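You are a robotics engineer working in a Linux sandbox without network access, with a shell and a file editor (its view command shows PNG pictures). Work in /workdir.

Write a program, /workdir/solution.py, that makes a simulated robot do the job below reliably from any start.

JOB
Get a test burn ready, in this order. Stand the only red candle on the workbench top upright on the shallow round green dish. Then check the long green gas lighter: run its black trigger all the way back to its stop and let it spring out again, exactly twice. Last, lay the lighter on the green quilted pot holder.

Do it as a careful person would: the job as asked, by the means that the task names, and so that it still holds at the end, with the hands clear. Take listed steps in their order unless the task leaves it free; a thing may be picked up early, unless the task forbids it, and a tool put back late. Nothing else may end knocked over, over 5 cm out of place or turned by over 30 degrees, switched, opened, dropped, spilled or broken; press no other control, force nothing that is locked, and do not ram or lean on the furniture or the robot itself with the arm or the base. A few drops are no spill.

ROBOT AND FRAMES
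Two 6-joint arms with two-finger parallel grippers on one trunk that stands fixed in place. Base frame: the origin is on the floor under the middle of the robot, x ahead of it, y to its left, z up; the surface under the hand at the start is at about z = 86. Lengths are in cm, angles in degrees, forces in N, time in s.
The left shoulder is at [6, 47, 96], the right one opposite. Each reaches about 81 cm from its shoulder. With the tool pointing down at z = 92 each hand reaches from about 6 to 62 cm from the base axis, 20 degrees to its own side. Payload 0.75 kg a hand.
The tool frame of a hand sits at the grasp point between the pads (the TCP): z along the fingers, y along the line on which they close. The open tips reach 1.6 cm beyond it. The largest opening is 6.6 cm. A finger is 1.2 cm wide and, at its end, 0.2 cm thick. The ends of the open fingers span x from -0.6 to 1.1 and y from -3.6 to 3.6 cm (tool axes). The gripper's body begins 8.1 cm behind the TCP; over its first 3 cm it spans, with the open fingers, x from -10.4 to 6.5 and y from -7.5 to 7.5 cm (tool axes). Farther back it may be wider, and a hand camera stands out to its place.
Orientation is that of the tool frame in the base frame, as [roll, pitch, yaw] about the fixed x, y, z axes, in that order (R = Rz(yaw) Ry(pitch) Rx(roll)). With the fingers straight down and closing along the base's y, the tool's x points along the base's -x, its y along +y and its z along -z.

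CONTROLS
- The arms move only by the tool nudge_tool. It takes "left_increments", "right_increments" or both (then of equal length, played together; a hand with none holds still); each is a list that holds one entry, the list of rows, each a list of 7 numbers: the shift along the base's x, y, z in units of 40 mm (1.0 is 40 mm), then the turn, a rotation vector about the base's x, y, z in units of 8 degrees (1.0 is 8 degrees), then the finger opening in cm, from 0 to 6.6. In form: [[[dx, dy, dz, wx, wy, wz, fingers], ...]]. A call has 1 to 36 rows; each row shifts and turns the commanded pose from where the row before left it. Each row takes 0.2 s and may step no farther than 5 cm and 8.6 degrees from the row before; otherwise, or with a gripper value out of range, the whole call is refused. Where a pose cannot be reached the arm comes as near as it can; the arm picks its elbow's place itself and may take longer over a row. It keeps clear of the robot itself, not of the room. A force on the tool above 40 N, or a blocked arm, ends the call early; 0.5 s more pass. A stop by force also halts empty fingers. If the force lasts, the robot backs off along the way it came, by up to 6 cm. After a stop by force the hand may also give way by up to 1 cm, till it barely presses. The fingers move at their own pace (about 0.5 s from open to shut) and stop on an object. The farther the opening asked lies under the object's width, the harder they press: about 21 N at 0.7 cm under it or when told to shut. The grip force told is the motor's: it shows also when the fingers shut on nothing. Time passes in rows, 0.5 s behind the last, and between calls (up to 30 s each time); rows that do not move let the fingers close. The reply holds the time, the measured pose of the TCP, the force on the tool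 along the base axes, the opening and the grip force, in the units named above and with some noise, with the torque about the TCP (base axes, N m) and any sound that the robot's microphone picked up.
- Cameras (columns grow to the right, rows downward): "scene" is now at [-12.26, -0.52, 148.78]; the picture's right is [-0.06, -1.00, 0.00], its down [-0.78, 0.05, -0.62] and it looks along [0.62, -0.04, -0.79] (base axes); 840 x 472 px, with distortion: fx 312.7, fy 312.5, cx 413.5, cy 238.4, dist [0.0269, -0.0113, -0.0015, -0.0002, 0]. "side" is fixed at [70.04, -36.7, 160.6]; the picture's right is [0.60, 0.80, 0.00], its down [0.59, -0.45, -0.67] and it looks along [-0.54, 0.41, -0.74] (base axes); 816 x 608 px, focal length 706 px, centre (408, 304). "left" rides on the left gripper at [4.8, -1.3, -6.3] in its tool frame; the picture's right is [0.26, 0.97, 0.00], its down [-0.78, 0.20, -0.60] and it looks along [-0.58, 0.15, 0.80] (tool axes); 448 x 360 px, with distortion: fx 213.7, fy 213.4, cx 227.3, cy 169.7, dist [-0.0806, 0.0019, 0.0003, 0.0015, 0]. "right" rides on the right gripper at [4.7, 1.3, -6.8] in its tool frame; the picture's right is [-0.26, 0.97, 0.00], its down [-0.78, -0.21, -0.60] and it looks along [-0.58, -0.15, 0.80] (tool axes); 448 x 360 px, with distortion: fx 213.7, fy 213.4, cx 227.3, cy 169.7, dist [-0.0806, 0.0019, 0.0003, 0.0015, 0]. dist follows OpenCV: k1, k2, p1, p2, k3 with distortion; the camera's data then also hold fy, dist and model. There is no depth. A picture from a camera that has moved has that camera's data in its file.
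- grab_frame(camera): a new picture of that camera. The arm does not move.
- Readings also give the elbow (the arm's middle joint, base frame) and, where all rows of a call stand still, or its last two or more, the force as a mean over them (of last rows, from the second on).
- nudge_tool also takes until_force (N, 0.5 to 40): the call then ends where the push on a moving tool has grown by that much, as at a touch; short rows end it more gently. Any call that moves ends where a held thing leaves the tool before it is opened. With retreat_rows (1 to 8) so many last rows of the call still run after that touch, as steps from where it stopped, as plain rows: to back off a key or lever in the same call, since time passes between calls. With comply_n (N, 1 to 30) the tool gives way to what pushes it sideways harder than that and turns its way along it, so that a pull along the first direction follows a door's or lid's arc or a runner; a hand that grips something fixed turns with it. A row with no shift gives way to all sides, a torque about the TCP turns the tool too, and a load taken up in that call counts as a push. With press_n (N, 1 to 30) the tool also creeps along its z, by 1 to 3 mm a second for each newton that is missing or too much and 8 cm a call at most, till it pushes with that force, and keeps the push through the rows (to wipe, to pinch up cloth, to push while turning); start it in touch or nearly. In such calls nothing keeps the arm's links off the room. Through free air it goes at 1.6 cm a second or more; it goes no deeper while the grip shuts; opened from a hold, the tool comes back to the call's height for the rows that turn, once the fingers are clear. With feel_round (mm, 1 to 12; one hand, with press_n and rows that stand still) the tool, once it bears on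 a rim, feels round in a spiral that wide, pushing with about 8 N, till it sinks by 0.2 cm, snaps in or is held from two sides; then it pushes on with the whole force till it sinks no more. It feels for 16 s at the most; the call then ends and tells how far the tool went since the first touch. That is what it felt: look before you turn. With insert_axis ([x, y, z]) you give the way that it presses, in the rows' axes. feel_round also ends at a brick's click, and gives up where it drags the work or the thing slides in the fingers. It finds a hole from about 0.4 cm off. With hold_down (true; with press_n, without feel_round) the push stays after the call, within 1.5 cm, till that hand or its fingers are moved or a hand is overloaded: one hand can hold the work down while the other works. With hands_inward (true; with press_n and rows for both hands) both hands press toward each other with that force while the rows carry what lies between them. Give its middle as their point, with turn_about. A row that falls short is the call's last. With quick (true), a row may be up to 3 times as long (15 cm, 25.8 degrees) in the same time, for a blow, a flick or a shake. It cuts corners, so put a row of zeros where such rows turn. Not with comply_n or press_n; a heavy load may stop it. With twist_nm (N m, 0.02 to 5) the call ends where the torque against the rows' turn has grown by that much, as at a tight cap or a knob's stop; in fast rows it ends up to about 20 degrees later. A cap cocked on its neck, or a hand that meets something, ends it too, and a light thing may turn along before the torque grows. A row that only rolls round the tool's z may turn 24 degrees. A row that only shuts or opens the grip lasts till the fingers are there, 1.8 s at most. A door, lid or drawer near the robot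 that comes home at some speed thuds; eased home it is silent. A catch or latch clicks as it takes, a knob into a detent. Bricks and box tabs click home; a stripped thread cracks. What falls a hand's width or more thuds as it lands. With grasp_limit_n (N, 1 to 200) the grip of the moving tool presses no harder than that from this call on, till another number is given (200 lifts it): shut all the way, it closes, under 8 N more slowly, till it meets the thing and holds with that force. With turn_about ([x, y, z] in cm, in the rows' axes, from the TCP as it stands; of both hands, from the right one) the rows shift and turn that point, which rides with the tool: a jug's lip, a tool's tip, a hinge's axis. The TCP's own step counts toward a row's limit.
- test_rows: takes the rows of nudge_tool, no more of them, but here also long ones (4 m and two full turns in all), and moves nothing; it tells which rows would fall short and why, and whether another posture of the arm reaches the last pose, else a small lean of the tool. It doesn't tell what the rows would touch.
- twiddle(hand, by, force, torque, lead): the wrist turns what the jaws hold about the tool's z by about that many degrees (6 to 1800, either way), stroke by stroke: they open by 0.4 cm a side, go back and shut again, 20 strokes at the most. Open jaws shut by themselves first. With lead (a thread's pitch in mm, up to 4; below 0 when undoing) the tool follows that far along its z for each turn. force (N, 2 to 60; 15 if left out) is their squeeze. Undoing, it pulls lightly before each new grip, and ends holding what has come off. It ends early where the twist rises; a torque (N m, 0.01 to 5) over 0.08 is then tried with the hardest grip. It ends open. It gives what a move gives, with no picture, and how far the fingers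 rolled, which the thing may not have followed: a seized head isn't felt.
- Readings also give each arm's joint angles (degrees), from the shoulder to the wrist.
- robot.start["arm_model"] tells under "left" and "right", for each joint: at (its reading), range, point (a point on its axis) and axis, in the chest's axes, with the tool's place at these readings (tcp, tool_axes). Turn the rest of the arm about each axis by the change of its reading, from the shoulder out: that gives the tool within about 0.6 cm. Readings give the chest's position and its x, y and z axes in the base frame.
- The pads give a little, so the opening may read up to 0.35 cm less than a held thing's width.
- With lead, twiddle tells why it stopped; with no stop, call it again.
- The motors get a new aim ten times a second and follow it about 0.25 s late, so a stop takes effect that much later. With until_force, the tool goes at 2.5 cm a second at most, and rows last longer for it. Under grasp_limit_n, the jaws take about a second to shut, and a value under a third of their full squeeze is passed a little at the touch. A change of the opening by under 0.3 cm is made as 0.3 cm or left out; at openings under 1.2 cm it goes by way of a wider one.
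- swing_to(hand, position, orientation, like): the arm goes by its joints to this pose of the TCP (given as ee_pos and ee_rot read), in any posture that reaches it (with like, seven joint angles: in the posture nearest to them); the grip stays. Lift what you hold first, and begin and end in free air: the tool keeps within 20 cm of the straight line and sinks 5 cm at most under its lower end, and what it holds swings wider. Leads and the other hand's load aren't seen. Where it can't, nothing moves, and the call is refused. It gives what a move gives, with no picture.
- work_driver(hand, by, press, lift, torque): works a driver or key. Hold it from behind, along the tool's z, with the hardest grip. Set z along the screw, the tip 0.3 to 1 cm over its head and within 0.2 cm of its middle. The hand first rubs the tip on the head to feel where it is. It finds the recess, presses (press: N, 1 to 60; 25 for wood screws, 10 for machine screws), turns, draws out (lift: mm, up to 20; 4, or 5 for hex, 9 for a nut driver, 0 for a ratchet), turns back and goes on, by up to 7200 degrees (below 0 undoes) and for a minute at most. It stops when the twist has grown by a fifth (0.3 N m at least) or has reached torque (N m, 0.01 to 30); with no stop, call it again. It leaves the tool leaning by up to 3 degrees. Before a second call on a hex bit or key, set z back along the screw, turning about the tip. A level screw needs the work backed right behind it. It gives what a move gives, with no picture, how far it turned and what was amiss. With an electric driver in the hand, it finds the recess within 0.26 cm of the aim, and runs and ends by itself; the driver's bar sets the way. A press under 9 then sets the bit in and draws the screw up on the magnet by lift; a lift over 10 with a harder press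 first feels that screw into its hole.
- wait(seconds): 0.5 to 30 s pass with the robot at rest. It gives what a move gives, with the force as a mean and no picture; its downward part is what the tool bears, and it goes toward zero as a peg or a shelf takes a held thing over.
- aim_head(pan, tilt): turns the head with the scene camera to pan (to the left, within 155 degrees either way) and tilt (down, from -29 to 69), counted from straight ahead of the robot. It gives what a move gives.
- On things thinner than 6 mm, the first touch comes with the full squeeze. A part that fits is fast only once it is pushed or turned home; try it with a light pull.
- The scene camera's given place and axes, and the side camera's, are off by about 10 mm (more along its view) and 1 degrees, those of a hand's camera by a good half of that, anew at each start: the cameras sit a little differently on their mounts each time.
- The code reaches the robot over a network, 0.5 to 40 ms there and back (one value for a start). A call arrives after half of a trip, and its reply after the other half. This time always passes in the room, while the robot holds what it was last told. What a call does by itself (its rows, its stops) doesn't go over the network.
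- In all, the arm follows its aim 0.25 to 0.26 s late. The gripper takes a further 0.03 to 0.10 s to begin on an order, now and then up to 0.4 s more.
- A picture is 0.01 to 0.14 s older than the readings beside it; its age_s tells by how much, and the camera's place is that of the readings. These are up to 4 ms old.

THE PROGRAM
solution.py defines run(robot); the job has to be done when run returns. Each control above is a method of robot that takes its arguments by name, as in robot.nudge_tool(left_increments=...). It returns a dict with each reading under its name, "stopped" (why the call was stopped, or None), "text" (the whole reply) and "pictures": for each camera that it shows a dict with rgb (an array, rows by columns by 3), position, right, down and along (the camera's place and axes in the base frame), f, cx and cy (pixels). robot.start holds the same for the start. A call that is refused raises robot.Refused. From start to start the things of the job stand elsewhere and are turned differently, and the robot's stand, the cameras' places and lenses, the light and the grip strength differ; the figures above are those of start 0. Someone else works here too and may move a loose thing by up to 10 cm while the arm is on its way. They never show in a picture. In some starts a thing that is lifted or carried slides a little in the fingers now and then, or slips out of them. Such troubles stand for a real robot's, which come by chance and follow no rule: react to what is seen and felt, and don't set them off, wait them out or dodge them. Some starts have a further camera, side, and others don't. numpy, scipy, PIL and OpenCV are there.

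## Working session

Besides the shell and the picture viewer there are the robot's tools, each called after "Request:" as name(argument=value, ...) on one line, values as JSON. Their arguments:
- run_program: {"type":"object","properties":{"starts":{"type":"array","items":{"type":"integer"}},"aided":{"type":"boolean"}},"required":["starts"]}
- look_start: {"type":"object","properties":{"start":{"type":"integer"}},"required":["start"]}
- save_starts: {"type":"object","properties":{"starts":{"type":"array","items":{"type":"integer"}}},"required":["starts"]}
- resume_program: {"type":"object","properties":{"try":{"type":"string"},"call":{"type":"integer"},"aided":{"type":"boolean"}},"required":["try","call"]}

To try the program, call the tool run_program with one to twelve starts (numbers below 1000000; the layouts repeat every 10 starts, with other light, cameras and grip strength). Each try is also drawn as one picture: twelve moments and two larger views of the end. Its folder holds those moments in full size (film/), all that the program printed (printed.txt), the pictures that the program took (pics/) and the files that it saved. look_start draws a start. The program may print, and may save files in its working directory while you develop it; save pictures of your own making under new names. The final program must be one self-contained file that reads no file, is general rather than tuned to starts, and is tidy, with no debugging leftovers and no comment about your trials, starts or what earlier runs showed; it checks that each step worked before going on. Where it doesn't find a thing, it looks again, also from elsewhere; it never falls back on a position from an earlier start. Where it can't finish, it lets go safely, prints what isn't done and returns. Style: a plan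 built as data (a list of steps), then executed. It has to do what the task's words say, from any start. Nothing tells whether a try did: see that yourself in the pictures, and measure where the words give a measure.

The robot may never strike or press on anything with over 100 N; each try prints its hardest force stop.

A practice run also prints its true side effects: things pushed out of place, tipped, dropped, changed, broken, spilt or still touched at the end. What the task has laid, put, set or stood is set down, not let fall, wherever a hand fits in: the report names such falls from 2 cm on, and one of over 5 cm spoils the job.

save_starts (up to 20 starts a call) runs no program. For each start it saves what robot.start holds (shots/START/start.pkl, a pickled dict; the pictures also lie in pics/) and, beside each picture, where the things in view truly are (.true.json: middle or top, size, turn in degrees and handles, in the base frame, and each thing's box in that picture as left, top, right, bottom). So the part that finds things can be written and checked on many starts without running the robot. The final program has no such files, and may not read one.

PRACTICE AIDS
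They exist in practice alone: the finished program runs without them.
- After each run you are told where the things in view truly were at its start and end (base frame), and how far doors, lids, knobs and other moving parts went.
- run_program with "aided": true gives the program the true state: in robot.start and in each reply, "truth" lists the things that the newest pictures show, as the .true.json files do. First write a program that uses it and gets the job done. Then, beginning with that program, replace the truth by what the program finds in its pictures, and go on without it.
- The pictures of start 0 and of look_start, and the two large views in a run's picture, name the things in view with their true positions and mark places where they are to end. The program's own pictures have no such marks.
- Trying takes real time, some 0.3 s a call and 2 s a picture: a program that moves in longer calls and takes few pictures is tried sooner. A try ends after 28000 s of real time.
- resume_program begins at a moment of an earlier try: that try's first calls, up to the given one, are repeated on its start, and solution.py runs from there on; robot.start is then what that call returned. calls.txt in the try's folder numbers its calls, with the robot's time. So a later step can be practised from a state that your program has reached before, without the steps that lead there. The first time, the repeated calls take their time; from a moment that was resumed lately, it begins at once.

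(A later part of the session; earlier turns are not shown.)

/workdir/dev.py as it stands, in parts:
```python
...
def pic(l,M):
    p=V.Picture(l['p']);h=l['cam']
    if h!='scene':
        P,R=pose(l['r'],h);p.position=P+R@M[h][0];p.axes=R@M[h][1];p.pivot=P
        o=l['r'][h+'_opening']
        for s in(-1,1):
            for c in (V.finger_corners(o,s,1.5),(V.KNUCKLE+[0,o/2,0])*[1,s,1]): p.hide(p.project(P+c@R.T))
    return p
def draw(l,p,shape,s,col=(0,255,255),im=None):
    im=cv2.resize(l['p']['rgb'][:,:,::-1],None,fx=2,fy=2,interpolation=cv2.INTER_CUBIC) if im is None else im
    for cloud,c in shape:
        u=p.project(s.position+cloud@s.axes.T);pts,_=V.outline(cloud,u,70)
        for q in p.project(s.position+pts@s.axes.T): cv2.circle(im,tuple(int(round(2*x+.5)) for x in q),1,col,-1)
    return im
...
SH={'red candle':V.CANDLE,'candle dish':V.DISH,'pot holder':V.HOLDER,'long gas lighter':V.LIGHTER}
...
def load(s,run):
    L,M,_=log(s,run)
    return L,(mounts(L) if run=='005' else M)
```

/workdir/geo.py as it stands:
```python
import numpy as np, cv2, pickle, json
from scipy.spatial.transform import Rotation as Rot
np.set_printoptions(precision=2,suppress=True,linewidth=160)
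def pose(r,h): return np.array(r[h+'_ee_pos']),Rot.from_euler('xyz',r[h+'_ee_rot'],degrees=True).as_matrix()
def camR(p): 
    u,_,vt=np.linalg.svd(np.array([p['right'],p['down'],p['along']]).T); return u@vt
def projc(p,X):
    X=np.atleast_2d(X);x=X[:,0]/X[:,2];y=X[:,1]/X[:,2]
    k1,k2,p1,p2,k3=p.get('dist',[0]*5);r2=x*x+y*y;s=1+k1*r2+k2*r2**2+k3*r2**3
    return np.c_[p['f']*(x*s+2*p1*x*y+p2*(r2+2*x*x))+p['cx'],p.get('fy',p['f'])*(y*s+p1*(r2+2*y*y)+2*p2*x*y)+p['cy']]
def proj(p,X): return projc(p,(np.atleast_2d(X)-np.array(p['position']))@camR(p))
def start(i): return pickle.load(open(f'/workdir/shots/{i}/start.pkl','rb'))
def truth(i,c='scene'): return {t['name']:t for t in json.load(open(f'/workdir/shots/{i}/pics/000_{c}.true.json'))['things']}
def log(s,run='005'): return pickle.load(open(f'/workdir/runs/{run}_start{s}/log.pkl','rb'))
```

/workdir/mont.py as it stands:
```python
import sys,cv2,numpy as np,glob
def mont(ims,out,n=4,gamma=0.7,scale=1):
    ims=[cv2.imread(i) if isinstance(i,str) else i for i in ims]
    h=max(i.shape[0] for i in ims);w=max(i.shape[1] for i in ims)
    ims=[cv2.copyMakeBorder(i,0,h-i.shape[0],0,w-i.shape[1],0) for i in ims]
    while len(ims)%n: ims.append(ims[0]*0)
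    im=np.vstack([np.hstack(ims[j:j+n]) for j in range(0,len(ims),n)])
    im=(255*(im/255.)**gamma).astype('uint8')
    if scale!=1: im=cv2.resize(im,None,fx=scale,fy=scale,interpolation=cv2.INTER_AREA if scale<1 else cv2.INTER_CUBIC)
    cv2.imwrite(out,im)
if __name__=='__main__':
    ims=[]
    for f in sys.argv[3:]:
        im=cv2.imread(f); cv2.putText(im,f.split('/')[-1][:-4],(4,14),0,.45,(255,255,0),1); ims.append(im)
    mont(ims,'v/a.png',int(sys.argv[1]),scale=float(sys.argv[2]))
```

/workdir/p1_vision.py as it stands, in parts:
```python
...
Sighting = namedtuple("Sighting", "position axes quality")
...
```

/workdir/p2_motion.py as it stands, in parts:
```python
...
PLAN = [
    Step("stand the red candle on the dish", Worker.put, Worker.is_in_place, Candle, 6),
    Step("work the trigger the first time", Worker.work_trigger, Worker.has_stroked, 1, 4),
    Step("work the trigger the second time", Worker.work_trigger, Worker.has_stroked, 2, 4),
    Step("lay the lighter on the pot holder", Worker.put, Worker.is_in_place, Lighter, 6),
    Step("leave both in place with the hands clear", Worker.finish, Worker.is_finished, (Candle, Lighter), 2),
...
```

Request:
run_program(starts=[11,13,15,16,17,19], aided=true)

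```text
start 11: the program ran to its end; ended at 221 s after 215 calls; force stops 0; side effects: none; picture: runs/013_start11/film.png
truly, at the start (base frame, cm): red candle middle [35.8, -24.5, 89.2], turned -10.0 degrees; candle dish middle [24.5, -31.7, 86.8], turned -179.0 degrees; lighter trigger middle [33.2, -2.2, 88.4], slid to -0.0 (shut 0.0, open 0.5); long gas lighter middle [32.8, -3.9, 87.0], turned 167.0 degrees; pot holder middle [33.4, 30.0, 86.6], turned 10.0 degrees; wicked tealight cup middle [44.4, 3.5, 87.3], turned -90.0 degrees; kitchen scale tare button middle [42.0, -30.1, 87.9], slid to -0.0 (shut 0.0, open 0.2); wicked tealight cup middle [44.8, -2.3, 87.3], turned -90.0 degrees; wicked tealight cup middle [50.6, 3.5, 87.3], turned -90.0 degrees; kitchen scale middle [50.9, -25.0, 86.9], turned -93.0 degrees; wicked tealight cup middle [51.0, -2.3, 87.3], turned -90.0 degrees; nail middle [52.7, 15.2, 90.2], turned -90.0 degrees; nail middle [52.7, 20.8, 90.2], turned -90.0 degrees; silicone candle mould middle [55.5, 18.0, 89.4], turned -90.0 degrees; nail middle [58.3, 15.2, 90.2], turned -90.0 degrees; packing drawer middle [43.2, -0.1, 73.1], slid to 0.0 (shut 0.0, open 38.0)
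truly, at the end (base frame, cm): red candle middle [24.9, -32.3, 89.7], turned 54.0 degrees; candle dish middle [24.6, -31.7, 86.8], turned -179.0 degrees; lighter trigger middle [33.3, 28.2, 89.4], slid to -0.0 (shut 0.0, open 0.5); long gas lighter middle [32.3, 26.9, 88.0], turned 146.0 degrees; pot holder middle [33.4, 30.0, 86.6], turned 10.0 degrees; enamel saucepan middle [60.6, 64.5, 90.4], turned 52.0 degrees; tool drawer middle [43.2, 59.7, 73.1], slid to 0.0 (shut 0.0, open 38.0); kitchen scale tare button middle [42.0, -30.1, 87.9], slid to -0.0 (shut 0.0, open 0.2)
truly, parts that move: lighter trigger slides from 0 (shut) to 5 (open) mm: -0 at the start, -0 to 5 on the way, -0 at the end; kitchen scale tare button slides from 0 (shut) to 2 (open) mm: -0 at the start, -0 to -0 on the way, -0 at the end; packing drawer slides from 0 (shut) to 380 (open) mm: 0 at the start, 0 to 0 on the way, 0 at the end; tool drawer slides from 0 (shut) to 380 (open) mm: 0 at the start, 0 to 0 on the way, 0 at the end
staged [24.8, -31.8, 88.4] 90
Trying to stand the red candle on the dish: the check did not pass
Done.

start 13: the program ran to its end; ended at 184 s after 175 calls; force stops 0; side effects: none; picture: runs/013_start13/film.png
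truly, at the start (base frame, cm): red candle middle [46.4, 0.1, 89.2], turned 80.0 degrees; candle dish middle [31.6, -19.4, 86.8], turned 133.0 degrees; lighter trigger middle [37.3, -0.8, 88.4], slid to -0.0 (shut 0.0, open 0.5); long gas lighter middle [37.2, 0.9, 87.0], turned 2.0 degrees; pot holder middle [40.4, 42.5, 86.6], turned 29.0 degrees; kitchen scale tare button middle [47.9, -20.1, 87.9], slid to -0.0 (shut 0.0, open 0.2); wicked tealight cup middle [50.3, 13.5, 87.3], turned -90.0 degrees; wicked tealight cup middle [50.7, 7.7, 87.3], turned -90.0 degrees; kitchen scale middle [56.8, -15.0, 86.9], turned -93.0 degrees; wicked tealight cup middle [56.5, 13.5, 87.3], turned -90.0 degrees; wicked tealight cup middle [56.9, 7.7, 87.3], turned -90.0 degrees; nail middle [57.7, 25.2, 90.2], turned -90.0 degrees; second mould cavity middle [57.7, 25.2, 87.1], slid to -0.0 (shut 0.0, open 0.0); nail middle [57.7, 30.8, 90.2], turned -90.0 degrees; packing drawer middle [48.2, 9.9, 73.1], slid to 0.0 (shut 0.0, open 38.0); first mould cavity middle [57.7, 30.8, 87.1], slid to -0.0 (shut 0.0, open 0.0)
truly, at the end (base frame, cm): red candle middle [31.9, -19.5, 89.7], turned 76.0 degrees; candle dish middle [31.6, -19.4, 86.8], turned 133.0 degrees; lighter trigger middle [41.8, 42.2, 89.5], slid to -0.0 (shut 0.0, open 0.5); long gas lighter middle [42.2, 43.9, 88.1], turned -12.0 degrees; pot holder middle [40.4, 42.5, 86.6], turned 29.0 degrees; enamel saucepan middle [65.6, 74.5, 90.4], turned 52.0 degrees; tool drawer middle [48.3, 69.7, 73.1], slid to 0.0 (shut 0.0, open 38.0)
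truly, parts that move: lighter trigger slides from 0 (shut) to 5 (open) mm: -0 at the start, -0 to 5 on the way, -0 at the end; kitchen scale tare button slides from 0 (shut) to 2 (open) mm: -0 at the start, -0 to -0 on the way, -0 at the end; second mould cavity slides from 0 (shut) to 0 (open) mm: -0 at the start, -0 to -0 on the way, -0 at the end; packing drawer slides from 0 (shut) to 380 (open) mm: 0 at the start, 0 to 0 on the way, 0 at the end; first mould cavity slides from 0 (shut) to 0 (open) mm: -0 at the start, -0 to -0 on the way, -0 at the end; tool drawer slides from 0 (shut) to 380 (open) mm: 0 at the start, 0 to 0 on the way, 0 at the end
staged [44.0, -2.3, 89.2] 0
Done.

start 15: the program ran to its end; ended at 397 s after 371 calls; force stops 0; side effects: none; picture: runs/013_start15/film.png
truly, at the start (base frame, cm): red candle middle [55.2, -7.0, 89.2], turned 96.0 degrees; candle dish middle [39.8, -18.0, 86.8], turned -97.0 degrees; lighter trigger middle [40.3, 11.4, 88.4], slid to -0.0 (shut 0.0, open 0.5); long gas lighter middle [41.5, 10.2, 87.0], turned -135.0 degrees; pot holder middle [42.5, 39.2, 86.6], turned -68.0 degrees; wicked tealight cup middle [55.5, 8.5, 87.3], turned -90.0 degrees; wicked tealight cup middle [55.9, 2.7, 87.3], turned -90.0 degrees; nail middle [62.7, 20.2, 90.2], turned -90.0 degrees; nail middle [62.7, 25.8, 90.2], turned -90.0 degrees; wicked tealight cup middle [61.7, 8.5, 87.3], turned -90.0 degrees; silicone candle mould middle [65.5, 23.0, 89.4], turned -90.0 degrees; wicked tealight cup middle [62.1, 2.7, 87.3], turned -90.0 degrees; nail middle [68.3, 20.2, 90.2], turned -90.0 degrees; nail middle [68.3, 25.8, 90.2], turned -90.0 degrees; fourth mould cavity middle [68.3, 20.2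, 87.1], slid to -0.0 (shut 0.0, open 0.0); packing drawer middle [53.2, 4.9, 73.1], slid to 0.0 (shut 0.0, open 38.0)
truly, at the end (base frame, cm): red candle middle [39.6, -17.8, 89.7], turned 96.0 degrees; candle dish middle [39.8, -18.0, 86.8], turned -97.0 degrees; lighter trigger middle [41.0, 39.4, 89.4], slid to -0.0 (shut 0.0, open 0.5); long gas lighter middle [40.6, 37.8, 88.1], turned 165.0 degrees; pot holder middle [42.5, 39.2, 86.6], turned -68.0 degrees; tool drawer middle [53.2, 64.7, 73.1], slid to 0.0 (shut 0.0, open 38.0); enamel saucepan middle [70.6, 69.5, 90.4], turned 52.0 degrees
truly, parts that move: lighter trigger slides from 0 (shut) to 5 (open) mm: -0 at the start, -0 to 5 on the way, -0 at the end; fourth mould cavity slides from 0 (shut) to 0 (open) mm: -0 at the start, -0 to -0 on the way, -0 at the end; packing drawer slides from 0 (shut) to 380 (open) mm: 0 at the start, 0 to 0 on the way, 0 at the end; tool drawer slides from 0 (shut) to 380 (open) mm: 0 at the start, 0 to 0 on the way, 0 at the end; kitchen scale tare button slides from 0 (shut) to 2 (open) mm: -0 at the start, -0 to -0 on the way, -0 at the end
staged [43.2, -15.9, 89.1] 74
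Trying to stand the red candle on the dish: it slipped out of the fingers
Trying to stand the red candle on the dish: it slipped out of the fingers
Trying to stand the red candle on the dish: the check did not pass
Done.

start 16: the program ran to its end; ended at 1296 s after 883 calls; force stops 0; side effects: red candle tipped; red candle on the floor; picture: runs/013_start16/film.png
truly, at the start (base frame, cm): red candle middle [51.6, -20.7, 89.2], turned -87.0 degrees; candle dish middle [40.5, -13.6, 86.8], turned -83.0 degrees; lighter trigger middle [31.2, 3.6, 88.4], slid to -0.0 (shut 0.0, open 0.5); long gas lighter middle [30.3, 5.1, 87.0], turned 31.0 degrees; pot holder middle [39.7, 28.0, 86.6], turned 147.0 degrees; silicone candle mould middle [60.5, 18.0, 89.4], turned -90.0 degrees; wicked tealight cup middle [61.0, 3.5, 87.3], turned -90.0 degrees
truly, at the end (base frame, cm): red candle middle [-97.8, -117.4, 1.9], turned -134.0 degrees; candle dish middle [40.5, -13.6, 86.8], turned -83.0 degrees; lighter trigger middle [31.2, 3.6, 88.4], slid to -0.0 (shut 0.0, open 0.5); long gas lighter middle [30.3, 5.1, 87.0], turned 31.0 degrees; pot holder middle [39.7, 28.0, 86.6], turned 147.0 degrees; enamel saucepan middle [64.9, 64.3, 90.4], turned 50.0 degrees; tool drawer middle [48.2, 59.7, 73.1], slid to 0.0 (shut 0.0, open 38.0); kitchen scale tare button middle [58.6, -30.0, 87.9], slid to -0.0 (shut 0.0, open 0.2)
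truly, parts that move: lighter trigger slides from 0 (shut) to 5 (open) mm: -0 at the start, -0 to -0 on the way, -0 at the end; tool drawer slides from 0 (shut) to 380 (open) mm: 0 at the start, 0 to 0 on the way, 0 at the end; kitchen scale tare button slides from 0 (shut) to 2 (open) mm: -0 at the start, -0 to -0 on the way, -0 at the end; packing drawer slides from 0 (shut) to 380 (open) mm: 0 at the start, 0 to 0 on the way, 0 at the end
staged [-97.6, -117.1, 1.9] 90
Trying to stand the red candle on the dish: the red candle could not be made out from close by
Trying to stand the red candle on the dish: the red candle could not be made out from close by
Trying to stand the red candle on the dish: the red candle could not be made out from close by
Trying to stand the red candle on the dish: the red candle could not be made out from close by
Trying to stand the red candle on the dish: the red candle is nowhere to be seen
Trying to stand the red candle on the dish: the red candle is out of reach
Not done: stand the red candle on the dish; work the trigger the first time; work the trigger the second time; lay the lighter on the pot holder; leave both in place with the hands clear

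start 17: the program ran to its end; ended at 349 s after 337 calls; force stops 0; side effects: none; picture: runs/013_start17/film.png
truly, at the start (base frame, cm): red candle middle [48.3, -2.6, 89.2], turned 32.0 degrees; candle dish middle [34.7, -17.4, 86.8], turned -122.0 degrees; lighter trigger middle [32.7, 2.1, 88.4], slid to -0.0 (shut 0.0, open 0.5); long gas lighter middle [32.2, 3.7, 87.0], turned 18.0 degrees; pot holder middle [44.2, 42.4, 86.6], turned -3.0 degrees; nail middle [57.7, 25.2, 90.2], turned -90.0 degrees; wicked tealight cup middle [56.5, 10.5, 87.3], turned -90.0 degrees; nail middle [57.7, 30.8, 90.2], turned -90.0 degrees; second mould cavity middle [57.7, 25.2, 87.1], slid to -0.0 (shut 0.0, open 0.0); wicked tealight cup middle [56.9, 4.7, 87.3], turned -90.0 degrees; silicone candle mould middle [60.5, 28.0, 89.4], turned -90.0 degrees; first mould cavity middle [57.7, 30.8, 87.1], slid to -0.0 (shut 0.0, open 0.0); nail middle [63.3, 25.2, 90.2], turned -90.0 degrees; nail middle [63.3, 30.8, 90.2], turned -90.0 degrees; wicked tealight cup middle [62.7, 10.5, 87.3], turned -90.0 degrees; fourth mould cavity middle [63.3, 25.2, 87.1], slid to -0.0 (shut 0.0, open 0.0)
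truly, at the end (base frame, cm): red candle middle [34.3, -17.4, 89.7], turned -129.0 degrees; candle dish middle [34.7, -17.4, 86.8], turned -122.0 degrees; lighter trigger middle [44.4, 41.0, 89.5], slid to -0.0 (shut 0.0, open 0.5); long gas lighter middle [43.3, 42.3, 88.1], turned 41.0 degrees; pot holder middle [44.2, 42.4, 86.6], turned -3.0 degrees; enamel saucepan middle [65.6, 74.5, 90.4], turned 52.0 degrees; tool drawer middle [48.3, 69.7, 73.1], slid to 0.0 (shut 0.0, open 38.0)
truly, parts that move: lighter trigger slides from 0 (shut) to 5 (open) mm: -0 at the start, -0 to 5 on the way, -0 at the end; second mould cavity slides from 0 (shut) to 0 (open) mm: -0 at the start, -0 to -0 on the way, -0 at the end; first mould cavity slides from 0 (shut) to 0 (open) mm: -0 at the start, -0 to -0 on the way, -0 at the end; fourth mould cavity slides from 0 (shut) to 0 (open) mm: -0 at the start, -0 to -0 on the way, -0 at the end; tool drawer slides from 0 (shut) to 380 (open) mm: 0 at the start, 0 to 0 on the way, 0 at the end; kitchen scale tare button slides from 0 (shut) to 2 (open) mm: -0 at the start, -0 to -0 on the way, -0 at the end; packing drawer slides from 0 (shut) to 380 (open) mm: 0 at the start, 0 to 0 on the way, 0 at the end; third mould cavity slides from 0 (shut) to 0 (open) mm: -0 at the start, -0 to -0 on the way, -0 at the end
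staged [39.8, -7.8, 87.9] 90
Trying to stand the red candle on the dish: the green dish could not be reached and made out from above
Done.

start 19: the program ran to its end; ended at 527 s after 360 calls; force stops 0; side effects: red candle tipped; picture: runs/013_start19/film.png
truly, at the start (base frame, cm): red candle middle [46.7, 9.1, 89.2], turned 27.0 degrees; candle dish middle [36.9, -13.8, 86.8], turned 168.0 degrees; lighter trigger middle [33.5, 7.6, 88.4], slid to -0.0 (shut 0.0, open 0.5); long gas lighter middle [34.5, 6.2, 87.0], turned -145.0 degrees; pot holder middle [42.5, 31.6, 86.6], turned 170.0 degrees; nail middle [57.7, 25.2, 90.2], turned -90.0 degrees; nail middle [57.7, 30.8, 90.2], turned -90.0 degrees; second mould cavity middle [57.7, 25.2, 87.1], slid to -0.0 (shut 0.0, open 0.0); first mould cavity middle [57.7, 30.8, 87.1], slid to -0.0 (shut 0.0, open 0.0); silicone candle mould middle [60.5, 28.0, 89.4], turned -90.0 degrees; nail middle [63.3, 25.2, 90.2], turned -90.0 degrees; wicked tealight cup middle [59.9, 13.5, 87.3], turned -90.0 degrees; nail middle [63.3, 30.8, 90.2], turned -90.0 degrees; fourth mould cavity middle [63.3, 25.2, 87.1], slid to -0.0 (shut 0.0, open 0.0); third mould cavity middle [63.3, 30.8, 87.1], slid to -0.0 (shut 0.0, open 0.0); wicked tealight cup middle [60.3, 7.7, 87.3], turned -90.0 degrees
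truly, at the end (base frame, cm): red candle middle [40.2, 2.0, 88.8], turned 106.0 degrees; candle dish middle [35.5, -12.8, 86.8], turned 149.0 degrees; lighter trigger middle [33.2, 8.3, 88.4], slid to -0.0 (shut 0.0, open 0.5); long gas lighter middle [34.2, 6.9, 87.0], turned -144.0 degrees; pot holder middle [42.5, 31.6, 86.6], turned 170.0 degrees; enamel saucepan middle [65.6, 74.5, 90.4], turned 52.0 degrees; tool drawer middle [48.2, 69.7, 73.1], slid to 0.0 (shut 0.0, open 38.0)
truly, parts that move: lighter trigger slides from 0 (shut) to 5 (open) mm: -0 at the start, -0 to -0 on the way, -0 at the end; second mould cavity slides from 0 (shut) to 0 (open) mm: -0 at the start, -0 to -0 on the way, -0 at the end; first mould cavity slides from 0 (shut) to 0 (open) mm: -0 at the start, -0 to -0 on the way, -0 at the end; fourth mould cavity slides from 0 (shut) to 0 (open) mm: -0 at the start, -0 to -0 on the way, -0 at the end; third mould cavity slides from 0 (shut) to 0 (open) mm: -0 at the start, -0 to -0 on the way, -0 at the end; tool drawer slides from 0 (shut) to 380 (open) mm: 0 at the start, 0 to 0 on the way, 0 at the end; kitchen scale tare button slides from 0 (shut) to 2 (open) mm: -0 at the start, -0 to -0 on the way, -0 at the end; packing drawer slides from 0 (shut) to 380 (open) mm: 0 at the start, 0 to 0 on the way, 0 at the end
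staged [40.3, 7.2, 87.9] 90
Trying to stand the red candle on the dish: it slipped out of the fingers
Trying to stand the red candle on the dish: the green dish could not be reached and made out from above
Trying to stand the red candle on the dish: the green dish could not be reached and made out from above
Trying to stand the red candle on the dish: the green dish could not be reached and made out from above
Trying to stand the red candle on the dish: the green dish could not be reached and made out from above
Trying to stand the red candle on the dish: the red candle could not be made out from close by
Not done: stand the red candle on the dish; work the trigger the first time; work the trigger the second time; lay the lighter on the pot holder; leave both in place with the hands clear
```

```bash
cd /workdir && cat > cand.sh <<'EOF'
#!/bin/bash
# short log of the candle step
sed '/STEP work/q' runs/$1/out.txt | grep "PLAN\|PIC.*deliver\|PIC.*is_in\|FIND candle dish N\|let_go/grip\|STOP\|pick_up/grip" | sed -E 's/ turn .*\] (None|\[0.0, 0.0, 0.0\])$/ \1/; s/ [lr] [0-9]+  \[.*\] ([0-9.]+) \|/ \1/; s/STOP.*(force|left the).*/STOP \1/; s/ +PLAN red candle/\nPLAN/; s/^[0-9]+ PIC/P/; s/ deliver (.)[a-z]+$/\1/; s/ +FIND candle dish NONE.*/none/; s/\[0.0, 0.0, 0.0\]//; s/-0.0 //' | tr '\n' ' ' | sed 's/PLAN/\nPLAN/g'; echo
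EOF
chmod +x cand.sh; for s in 11 15 17 19; do echo == $s; ./cand.sh 013_start$s; done; grep -B1 "FIND red candle q" runs/013_start16/out.txt | grep -v "^--" | cut -c1-60 | paste - - | awk '{print $3,$5,$10,$11,$12}' | head -12 | tr '\n' ';'
```

```text
== 11
 
PLAN 6.09 right head -175.0 lean 38.0 roll 122.43  52 pick_up/grip 3.6 [24.8, -32.1, 88.4] 95.0 90  P 17r P 18r P 19r 72 deliver/let_go/grip 6.0 [25.3, -32.1, 89.7] 53.0 3  P 20 is_in_place right  
PLAN 1.78 right head 36.77 lean 16.0 roll 0.0  90 pick_up/grip 3.62 [25.4, -32.2, 89.7] 54.0 3  P 27r P 28r 107 deliver/let_go/grip 6.03 [24.9, -32.3, 89.7] 54.0 3  P 29 is_in_place right 
== 15
 
PLAN 25.29 right head 17.6 lean 21.52 roll -12.32 None 56 pick_up/grip 3.7 [43.2, -15.7, 89.2] 73.0 75  58 pick_up 0.0 [42.6, -15.4, 89.1] 10.0 75 STOP left the 59 make_safe/let_go/grip 2.4 [42.6, -15.4, 89.1] 10.0 75   
PLAN 25.14 right head 15.22 lean 21.52 roll -15.43 None 76 pick_up/grip 3.74 [42.6, -15.3, 89.1] 9.0 75  78 pick_up 0.0 [42.0, -14.9, 89.1] -45.0 75 STOP left the 79 make_safe/let_go/grip 2.4 [42.2, -15.4, 89.1] -22.0 76   
PLAN 24.61 right head 11.82 lean 12.0 roll -24.66 None 100 pick_up/grip 3.61 [42.4, -16.1, 89.0] 59.0 77  131 put_on_bench/let_go/grip 6.01 [37.3, -7.5, 87.9] 18.0 90   
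PLAN 3.87 right head -74.1 lean 38.0 roll -112.02   
PLAN 24.15 left head -87.26 lean 48.0 roll -40.81 None 157 pick_up/grip 3.61 [43.6, -6.7, 87.9] 5.0 90  185 put_on_bench/let_go/grip 6.01 [37.3, -2.2, 87.9] 93.0 90   
PLAN 1.81 right head 54.14 lean 16.0 roll 0.0   
PLAN 4.63 right head -176.76 lean 38.0 roll 116.49  209 pick_up/grip 3.61 [37.3, -2.1, 87.9] 93.0 90  P 48r P 49r P 50r 231 deliver/let_go/grip 6.01 [40.2, -16.8, 89.7] 96.0 3  P 51 is_in_place right  
PLAN 1.78 right head 39.73 lean 16.0 roll 0.0  252 pick_up/grip 3.67 [40.2, -16.8, 89.7] 96.0 2  P 58r P 59r 270 deliver/let_go/grip 6.06 [39.6, -17.8, 89.7] 96.0 3  P 60 is_in_place right 
== 17
 
PLAN 24.19 left head -61.61 lean 36.0 roll -3.19 None 51 pick_up/grip 3.63 [39.9, -7.8, 87.9] 31.0 90  83 put_on_bench/let_go/grip 6.01 [36.7, 10.6, 87.9] 119.0 90   
PLAN 7.58 right head 29.13 lean 48.0 roll -42.98  99 pick_up/grip 3.6 [36.7, 10.5, 87.9] 118.0 90  136 deliver/put_on_bench/let_go/grip 6.01 [36.7, 11.6, 87.9] -61.0 90   
PLAN 9.51 right head 27.38 lean 48.0 roll -45.02   
PLAN 15.81 left head -20.16 lean 12.0 roll 37.55 None 163 pick_up/grip 3.63 [37.3, 4.2, 87.9] -112.0 90  192 put_on_bench/let_go/grip 6.01 [37.2, 4.0, 87.9] -157.0 90   
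PLAN 4.74 right head -66.14 lean 38.0 roll -115.93  214 pick_up/grip 3.6 [37.1, 3.9, 87.9] -157.0 90  P 40r P 41r 233 deliver/let_go/grip 6.01 [34.3, -17.4, 89.7] -129.0 3  P 42 is_in_place right 
== 19
 
PLAN 9.46 right head 60.24 lean 36.0 roll 0.0   
PLAN 8.73 left head 177.15 lean 38.0 roll -122.07  65 pick_up/grip 3.61 [40.3, 7.2, 87.9] 94.0 90  69 deliver 0.0 [39.9, 0.8, 87.9] 109.0 90 STOP left the 70 make_safe/let_go/grip 2.39 [39.9, 0.8, 87.9] 109.0 90   
PLAN 12.31 left head 17.68 lean 24.0 roll 80.08 None  
PLAN 4.73 right head -161.51 lean 38.0 roll 136.68  93 pick_up/grip 3.59 [39.9, 1.0, 87.9] 109.0 90  P 26r P 27r 132 deliver/put_on_bench/let_go/grip 6.01 [39.7, 0.9, 87.9] 111.0 90   
PLAN 11.16 left head 13.95 lean 24.0 roll 76.38 None  
PLAN 4.96 right head -159.65 lean 38.0 roll 138.68   
PLAN 20.83 left head -163.03 lean 38.0 roll -96.12 None  
PLAN 4.86 right head -159.96 lean 38.0 roll 138.01  164 pick_up/grip 3.61 [39.8, 1.0, 87.9] 111.0 90  P 39r 198 deliver/put_on_bench/let_go/grip 6.01 [39.7, 1.2, 87.9] 112.0 90   
PLAN 11.79 left head -158.25 lean 25.0 roll -95.56 None  
PLAN 5.73 right head -159.01 lean 38.0 roll 138.94  221 pick_up/grip 3.61 [39.8, 1.1, 87.9] 112.0 90  P 48r P 49r 263 deliver/put_on_bench/let_go/grip 5.86 [39.7, 1.5, 87.9] 114.0 90   
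PLAN 12.4 left head -155.41 lean 25.0 roll -92.48 None  
PLAN 6.48 right head -156.61 lean 38.0 roll 141.59  286 pick_up/grip 3.61 [39.8, 1.5, 87.9] 114.0 90  P 58r P 59r 321 deliver/put_on_bench/let_go/grip 6.01 [40.1, 2.0, 88.6] 104.0 74   
PLAN 18.15 left head 33.05 lean 38.0 roll 73.55   
PLAN 6.92 right head 27.52 lean 48.0 roll -34.84   
PLAN 16.56 left head 7.14 lean 48.0 roll 73.55 None  
PLAN 23.26 left head 24.83 lean 17.99 roll 75.96 None  
PLAN 6.89 right head 25.81 lean 48.0 roll -37.15   
PLAN 18.23 left head 9.59 lean 48.0 roll 76.26 None 
21 left 0.71 [65.26, 58.08,;31 left 0.78 [63.44, 57.14,;41 left 0.82 [62.85, 57.19,;51 left 0.79 [63.01, 57.21,;61 left 0.78 [64.33, 57.74,;71 left 0.78 [64.27, 57.77,;81 left 0.75 [64.03, 57.87,;90 left 0.76 [63.97, 57.48,;100 left 0.75 [62.21, 56.91,;110 left 0.76 [62.94, 56.9,;120 left 0.77 [63.8, 57.48,;130 left 0.74 [64.61, 57.79,;
```

```bash
cd /workdir && f(){ awk "/^$2 /,/^$3 /" runs/013_start$1/out.txt | sed -E 's/ x \[[^]]*\]//' | cut -c1-135; echo; }; f 19 96 109; f 17 102 110; f 11 76 77; f 15 235 236; python3 - <<'EOF'
from dev import *
ims=[]
for s,i in ((19,26),(19,27),(19,39),(11,20),(15,51),(16,21)):
    L,M=load(s,'013');l=L[i];p=pic(l,M);a=None
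    for n,v in l.get('found',{}).items():
        if v: a=draw(l,p,SH[n],V.Sighting(*v),im=a)
    ims.append(a if a is not None else cv2.resize(l['p']['rgb'][:,:,::-1],None,fx=2,fy=2))
mont(ims,'v/a.png',3,gamma=.7,scale=.5)
EOF
```

```text
96 deliver r 3  [39.6, -2.45, 91.72] [-168.7, -25.7, 1.1] [8.9, 16.9, -2.4] 3.59 | [39.7, -1.1, 91.9] 90.0 79 -0.0 
97 deliver r 6  [38.01, -6.33, 91.86] [-161.3, 4.5, -14.4] [12.4, 14.1, -2.5] 3.59 | [38.2, -5.7, 91.1] 39.0 52 -0.0 
98 deliver r 6  [36.56, -10.4, 93.82] [-166.8, 33.7, -28.0] [-3.1, -0.2, 1.7] 3.59 | [36.3, -10.2, 92.2] 14.0 22 -0.0 
99 deliver r 5  [35.2, -13.03, 92.04] [170.7, 51.7, -49.0] [-15.0, -7.6, -0.9] 3.59 | [34.4, -13.0, 90.1] 7.0 5 -0.0 
100 PIC 26 deliver right
   FIT q 0.72 [0.32, -0.26, -0.12]
   FIND candle dish q 0.5 [36.06, -11.19, 86.35] z [0.03, -0.02, 1.0] err [-0.84, 2.61, 0.35]
101 deliver r 2  [36.56, -11.63, 91.96] [171.4, 51.9, -48.6] [-14.8, -9.2, -0.2] 3.59 | [35.8, -11.5, 90.0] 6.0 5 -0.0 
102 deliver r 1  [36.36, -11.33, 92.04] [171.3, 52.0, -48.5] [-14.8, -8.7, 0.0] 3.59 | [35.6, -11.2, 90.0] 7.0 5 -0.0 
103 PIC 27 deliver right
   FIT q 0.76 [-0.01, 0.0, 0.0]
   FIND candle dish q 0.69 [50.56, 48.62, 85.52] z [0.01, 0.01, 1.0] err [13.66, 62.42, -0.48]
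104 deliver r 2  [36.25, -11.33, 92.58] [169.3, 52.2, -50.0] [-4.5, -4.3, -5.1] 3.59 | [35.4, -11.2, 90.6] 7.0 6 -0.0 
105 deliver r 1  [36.3, -11.25, 93.12] [170.1, 52.1, -49.5] [-0.5, 0.3, -7.6] 3.59 | [35.5, -11.1, 91.1] 6.0 5 -0.0 
106 deliver/put_on_bench r 3  [37.08, -9.55, 93.19] [-173.0, 40.9, -32.4] [18.0, 11.5, -1.1] 3.59 | [36.7, -9.3, 91.4] 12.0 14 -0.0 
107 deliver/put_on_bench r 6  [38.02, -6.3, 92.18] [-161.3, 10.5, -14.5] [14.8, 14.2, -0.9] 3.59 | [38.2, -5.8, 91.2] 34.0 46 -0.0 
108 deliver/put_on_bench r 6  [39.3, -3.14, 92.52] [-165.9, -20.8, -0.1] [7.0, 9.5, 2.8] 3.59 | [39.4, -1.9, 92.5] 83.0 75 -0.0 
109 deliver/put_on_bench r 4  [40.02, -1.03, 91.92] [-179.1, -38.3, 13.6] [-6.7, -16.8, -0.7] 3.59 | [39.8, 0.7, 92.4] 110.0 90 -0.0 

102 deliver/put_on_bench r 1  [37.4, 10.3, 92.79] [179.8, 48.2, -153.3] [4.6, 8.7, -7.3] 3.6 | [36.9, 10.7, 92.0] 117.0 90 -0.0 
103 deliver/put_on_bench/set_down r 1  [37.39, 10.3, 92.79] [179.6, 48.2, -153.6] [5.5, 14.0, -5.0] 3.6 | [36.9, 10.7, 92.0] 117.0 90 -
104 deliver/put_on_bench/set_down r 1  [37.44, 10.39, 92.87] [179.2, 48.5, -154.0] [7.8, 23.0, -2.5] 3.6 | [36.9, 10.8, 92.1] 115.0 91 
105 deliver/put_on_bench/set_down r 1  [37.38, 10.33, 92.54] [179.1, 48.5, -153.9] [9.0, 23.0, -2.5] 3.6 | [36.9, 10.7, 91.8] 115.0 91 
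106 deliver/put_on_bench/set_down r 1  [37.38, 10.32, 92.42] [178.9, 48.6, -154.2] [7.5, 22.5, -2.2] 3.6 | [36.9, 10.7, 91.7] 115.0 91 
107 deliver/put_on_bench/set_down r 1  [37.37, 10.33, 92.31] [178.9, 48.7, -154.0] [7.1, 19.8, -2.2] 3.6 | [36.9, 10.7, 91.5] 114.0 91 
108 deliver/put_on_bench/set_down r 1  [37.34, 10.28, 92.02] [178.9, 48.8, -153.9] [6.9, 19.6, -1.5] 3.6 | [36.8, 10.7, 91.2] 114.0 91 
109 deliver/put_on_bench/set_down r 1  [37.32, 10.27, 91.88] [178.8, 48.9, -153.9] [3.8, 13.3, -3.0] 3.6 | [36.8, 10.7, 91.1] 114.0 91 
110 deliver/put_on_bench/set_down r 1  [37.34, 10.35, 91.96] [178.5, 49.1, -154.1] [3.8, 11.8, -0.6] 3.6 | [36.8, 10.7, 91.1] 113.0 91 

76 make_safe/park r 3  [28.79, -37.53, 100.35] [-175.3, 52.9, -36.6] [-0.9, 0.6, -8.6] 6.6 | [25.3, -32.1, 89.7] 53.0 3 -0.0 
77 make_safe/park r 26  [30.22, -59.69, 106.16] [179.7, -3.5, -178.2] [1.3, 1.4, -6.7] 6.6 | [25.3, -32.1, 89.7] 53.0 3 -0.0 

235 PIC 51 is_in_place right
   FIND red candle q 0.97 [40.46, -16.1, 89.59] z [0.03, -0.04, 1.0] err [0.26, 0.7, 0.49]
   FIND candle dish q 0.69 [39.04, 44.56, 86.45] z [0.04, -0.0, 1.0] err [-0.76, 62.56, 0.45]
236 make_safe/park r 24  [30.51, -59.99, 106.76] [-179.9, -2.0, -178.4] [13.0, -5.9, 7.4] 6.6 | [40.2, -16.8, 89.7] 96.0 3 -0.0 
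```

View /workdir/v/a.png

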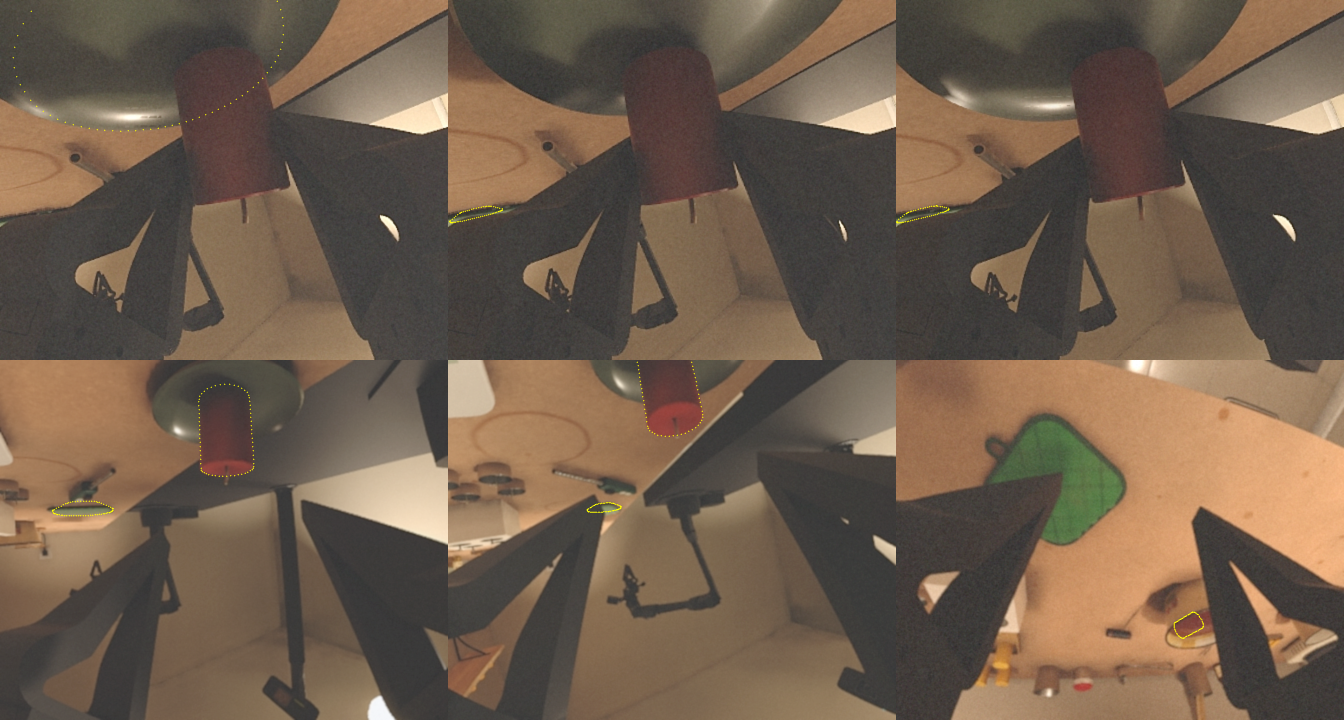

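```bash
cd /workdir && f(){ awk "/^$2 /,/^$3 /" runs/013_start$1/out.txt | grep "|" | sed -E 's/put_on_bench\///' | cut -c1-125; echo; }; f 15 127 146 | head -16; f 17 134 150 | head -12
```

```text
127 set_down r 1  [37.04, -7.0, 89.6] [177.3, -11.6, 108.9] [6.0, 5.9, 11.7] 3.61 | [37.1, -7.1, 88.6] -31.0 74 -0.0 
128 set_down r 1  [37.1, -6.92, 89.56] [177.1, -11.7, 108.9] [4.3, 5.3, 13.7] 3.61 | [37.2, -7.0, 88.6] -30.0 75 -0.0 
129 set_down r 1  [37.2, -6.93, 89.47] [176.9, -11.9, 108.9] [5.7, 4.8, 15.7] 3.61 | [37.2, -7.1, 88.5] -25.0 77 -0.0 
130 set_down r 1  [37.0, -7.13, 89.46] [177.7, -11.5, 108.3] [-4.6, -6.0, -0.5] 3.61 | [37.1, -7.3, 88.5] -27.0 77 -0.0 
131 let_go/grip r 1  [36.99, -7.14, 89.46] [177.7, -11.5, 108.3] [3.1, 3.7, 1.6] 6.01 | [37.3, -7.5, 87.9] 18.0 90 -0.0 
132 let_go r 4  [36.84, -7.37, 91.35] [179.9, -10.1, 108.3] [-0.6, -1.9, -9.6] 6.01 | [37.3, -7.5, 87.9] 18.0 90 -0.0 
133 let_go r 3  [37.05, -7.06, 93.54] [177.7, -11.4, 108.2] [0.3, -1.2, -8.1] 6.01 | [37.3, -7.5, 87.9] 18.0 90 -0.0 
134 locate/park/park r 6  [35.94, -8.15, 101.06] [177.7, -11.5, 108.4] [0.7, 0.0, -9.3] 6.01 | [37.3, -7.5, 87.9] 18.0 90 -0.
135 locate/park/park r 15  [29.93, -59.74, 108.37] [176.9, -2.1, -179.7] [-9.8, 6.2, -9.8] 6.6 | [37.3, -7.5, 87.9] 18.0 90 -
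138 close_in r 17  [39.35, -13.9, 98.65] [-178.5, -36.8, 105.7] [-13.2, -9.7, -2.3] 6.6 | [37.3, -7.5, 87.9] 18.0 90 -0.0 
139 close_in r 1  [40.09, -13.11, 98.51] [-179.4, -37.9, 105.2] [-14.6, -9.9, -2.5] 6.6 | [37.3, -7.5, 87.9] 18.0 90 -0.0 
141 close_in r 4  [39.06, -9.67, 94.99] [178.6, -38.5, 108.4] [3.7, 0.4, 6.4] 6.6 | [42.4, -6.5, 87.9] -15.0 90 -0.0 
142 close_in r 1  [38.75, -9.74, 94.49] [179.5, -38.1, 107.9] [4.0, 0.3, 6.5] 6.6 | [43.4, -6.6, 87.9] 4.0 90 -0.0 
144 close_in/park/park r 5  [37.36, -10.89, 98.69] [-176.9, -37.3, 105.8] [-1.0, 0.8, -9.5] 6.6 | [43.4, -6.6, 87.9] 4.0 90 -
145 close_in/park/park r 15  [29.86, -59.58, 108.0] [176.9, -1.8, -178.0] [-10.1, 6.2, -7.0] 6.6 | [43.4, -6.6, 87.9] 4.0 90 

134 deliver/set_down r 1  [37.63, 10.44, 88.66] [175.9, 52.5, -156.0] [4.0, 10.5, 15.7] 3.6 | [37.1, 10.9, 87.9] 118.0 90 -0.
135 deliver/set_down r 1  [37.6, 10.41, 88.66] [176.4, 52.3, -155.4] [5.6, 7.1, 7.1] 3.6 | [37.0, 10.9, 87.9] 119.0 90 -0.0 
136 deliver/let_go/grip r 1  [37.66, 10.45, 88.73] [176.1, 52.5, -155.7] [1.2, 3.2, 0.6] 6.01 | [36.7, 11.6, 87.9] -61.0 90 -
137 deliver/let_go r 4  [36.92, 9.63, 88.02] [179.8, 48.2, -153.1] [0.0, 0.4, -8.4] 6.01 | [36.9, 11.2, 87.9] 119.0 90 -0.0 
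138 deliver/let_go r 5  [37.6, 10.84, 92.78] [176.1, 52.3, -155.6] [3.2, 9.3, -6.1] 6.01 | [36.9, 11.2, 87.9] 119.0 90 -0.0 
139 make_safe/let_go r 4  [37.64, 10.97, 96.8] [176.2, 52.5, -155.2] [0.1, 0.5, -8.8] 6.01 | [36.9, 11.2, 87.9] 119.0 90 -0.0
140 make_safe/park r 4  [37.21, 9.7, 101.74] [175.0, 53.2, -156.4] [8.4, 23.2, -0.3] 6.01 | [36.9, 11.2, 87.9] 119.0 90 -0.0 
141 make_safe/park r 21  [29.63, -59.73, 108.71] [178.2, 1.6, 178.8] [-8.5, 6.0, -7.8] 6.6 | [36.9, 11.2, 87.9] 119.0 90 -0.0
144 close_in r 23  [26.88, 6.66, 98.56] [-178.7, 47.3, -152.3] [-0.7, -18.0, -1.4] 6.6 | [36.9, 11.2, 87.9] 119.0 90 -0.0 
145 close_in r 3  [26.7, 7.59, 95.06] [179.7, 48.7, -153.1] [-0.4, 1.8, 5.6] 6.6 | [36.9, 11.2, 87.9] 119.0 90 -0.0 
147 close_in r 5  [32.54, 7.9, 91.4] [-179.6, 47.6, -152.7] [-6.8, -16.7, 2.8] 6.6 | [37.2, 4.4, 87.9] -112.0 90 -0.0 
149 close_in/locate/park/park r 7  [31.35, 5.0, 99.02] [-178.3, 46.5, -151.9] [6.7, 17.7, -1.8] 6.6 | [37.2, 4.3, 87.9] -111.
```

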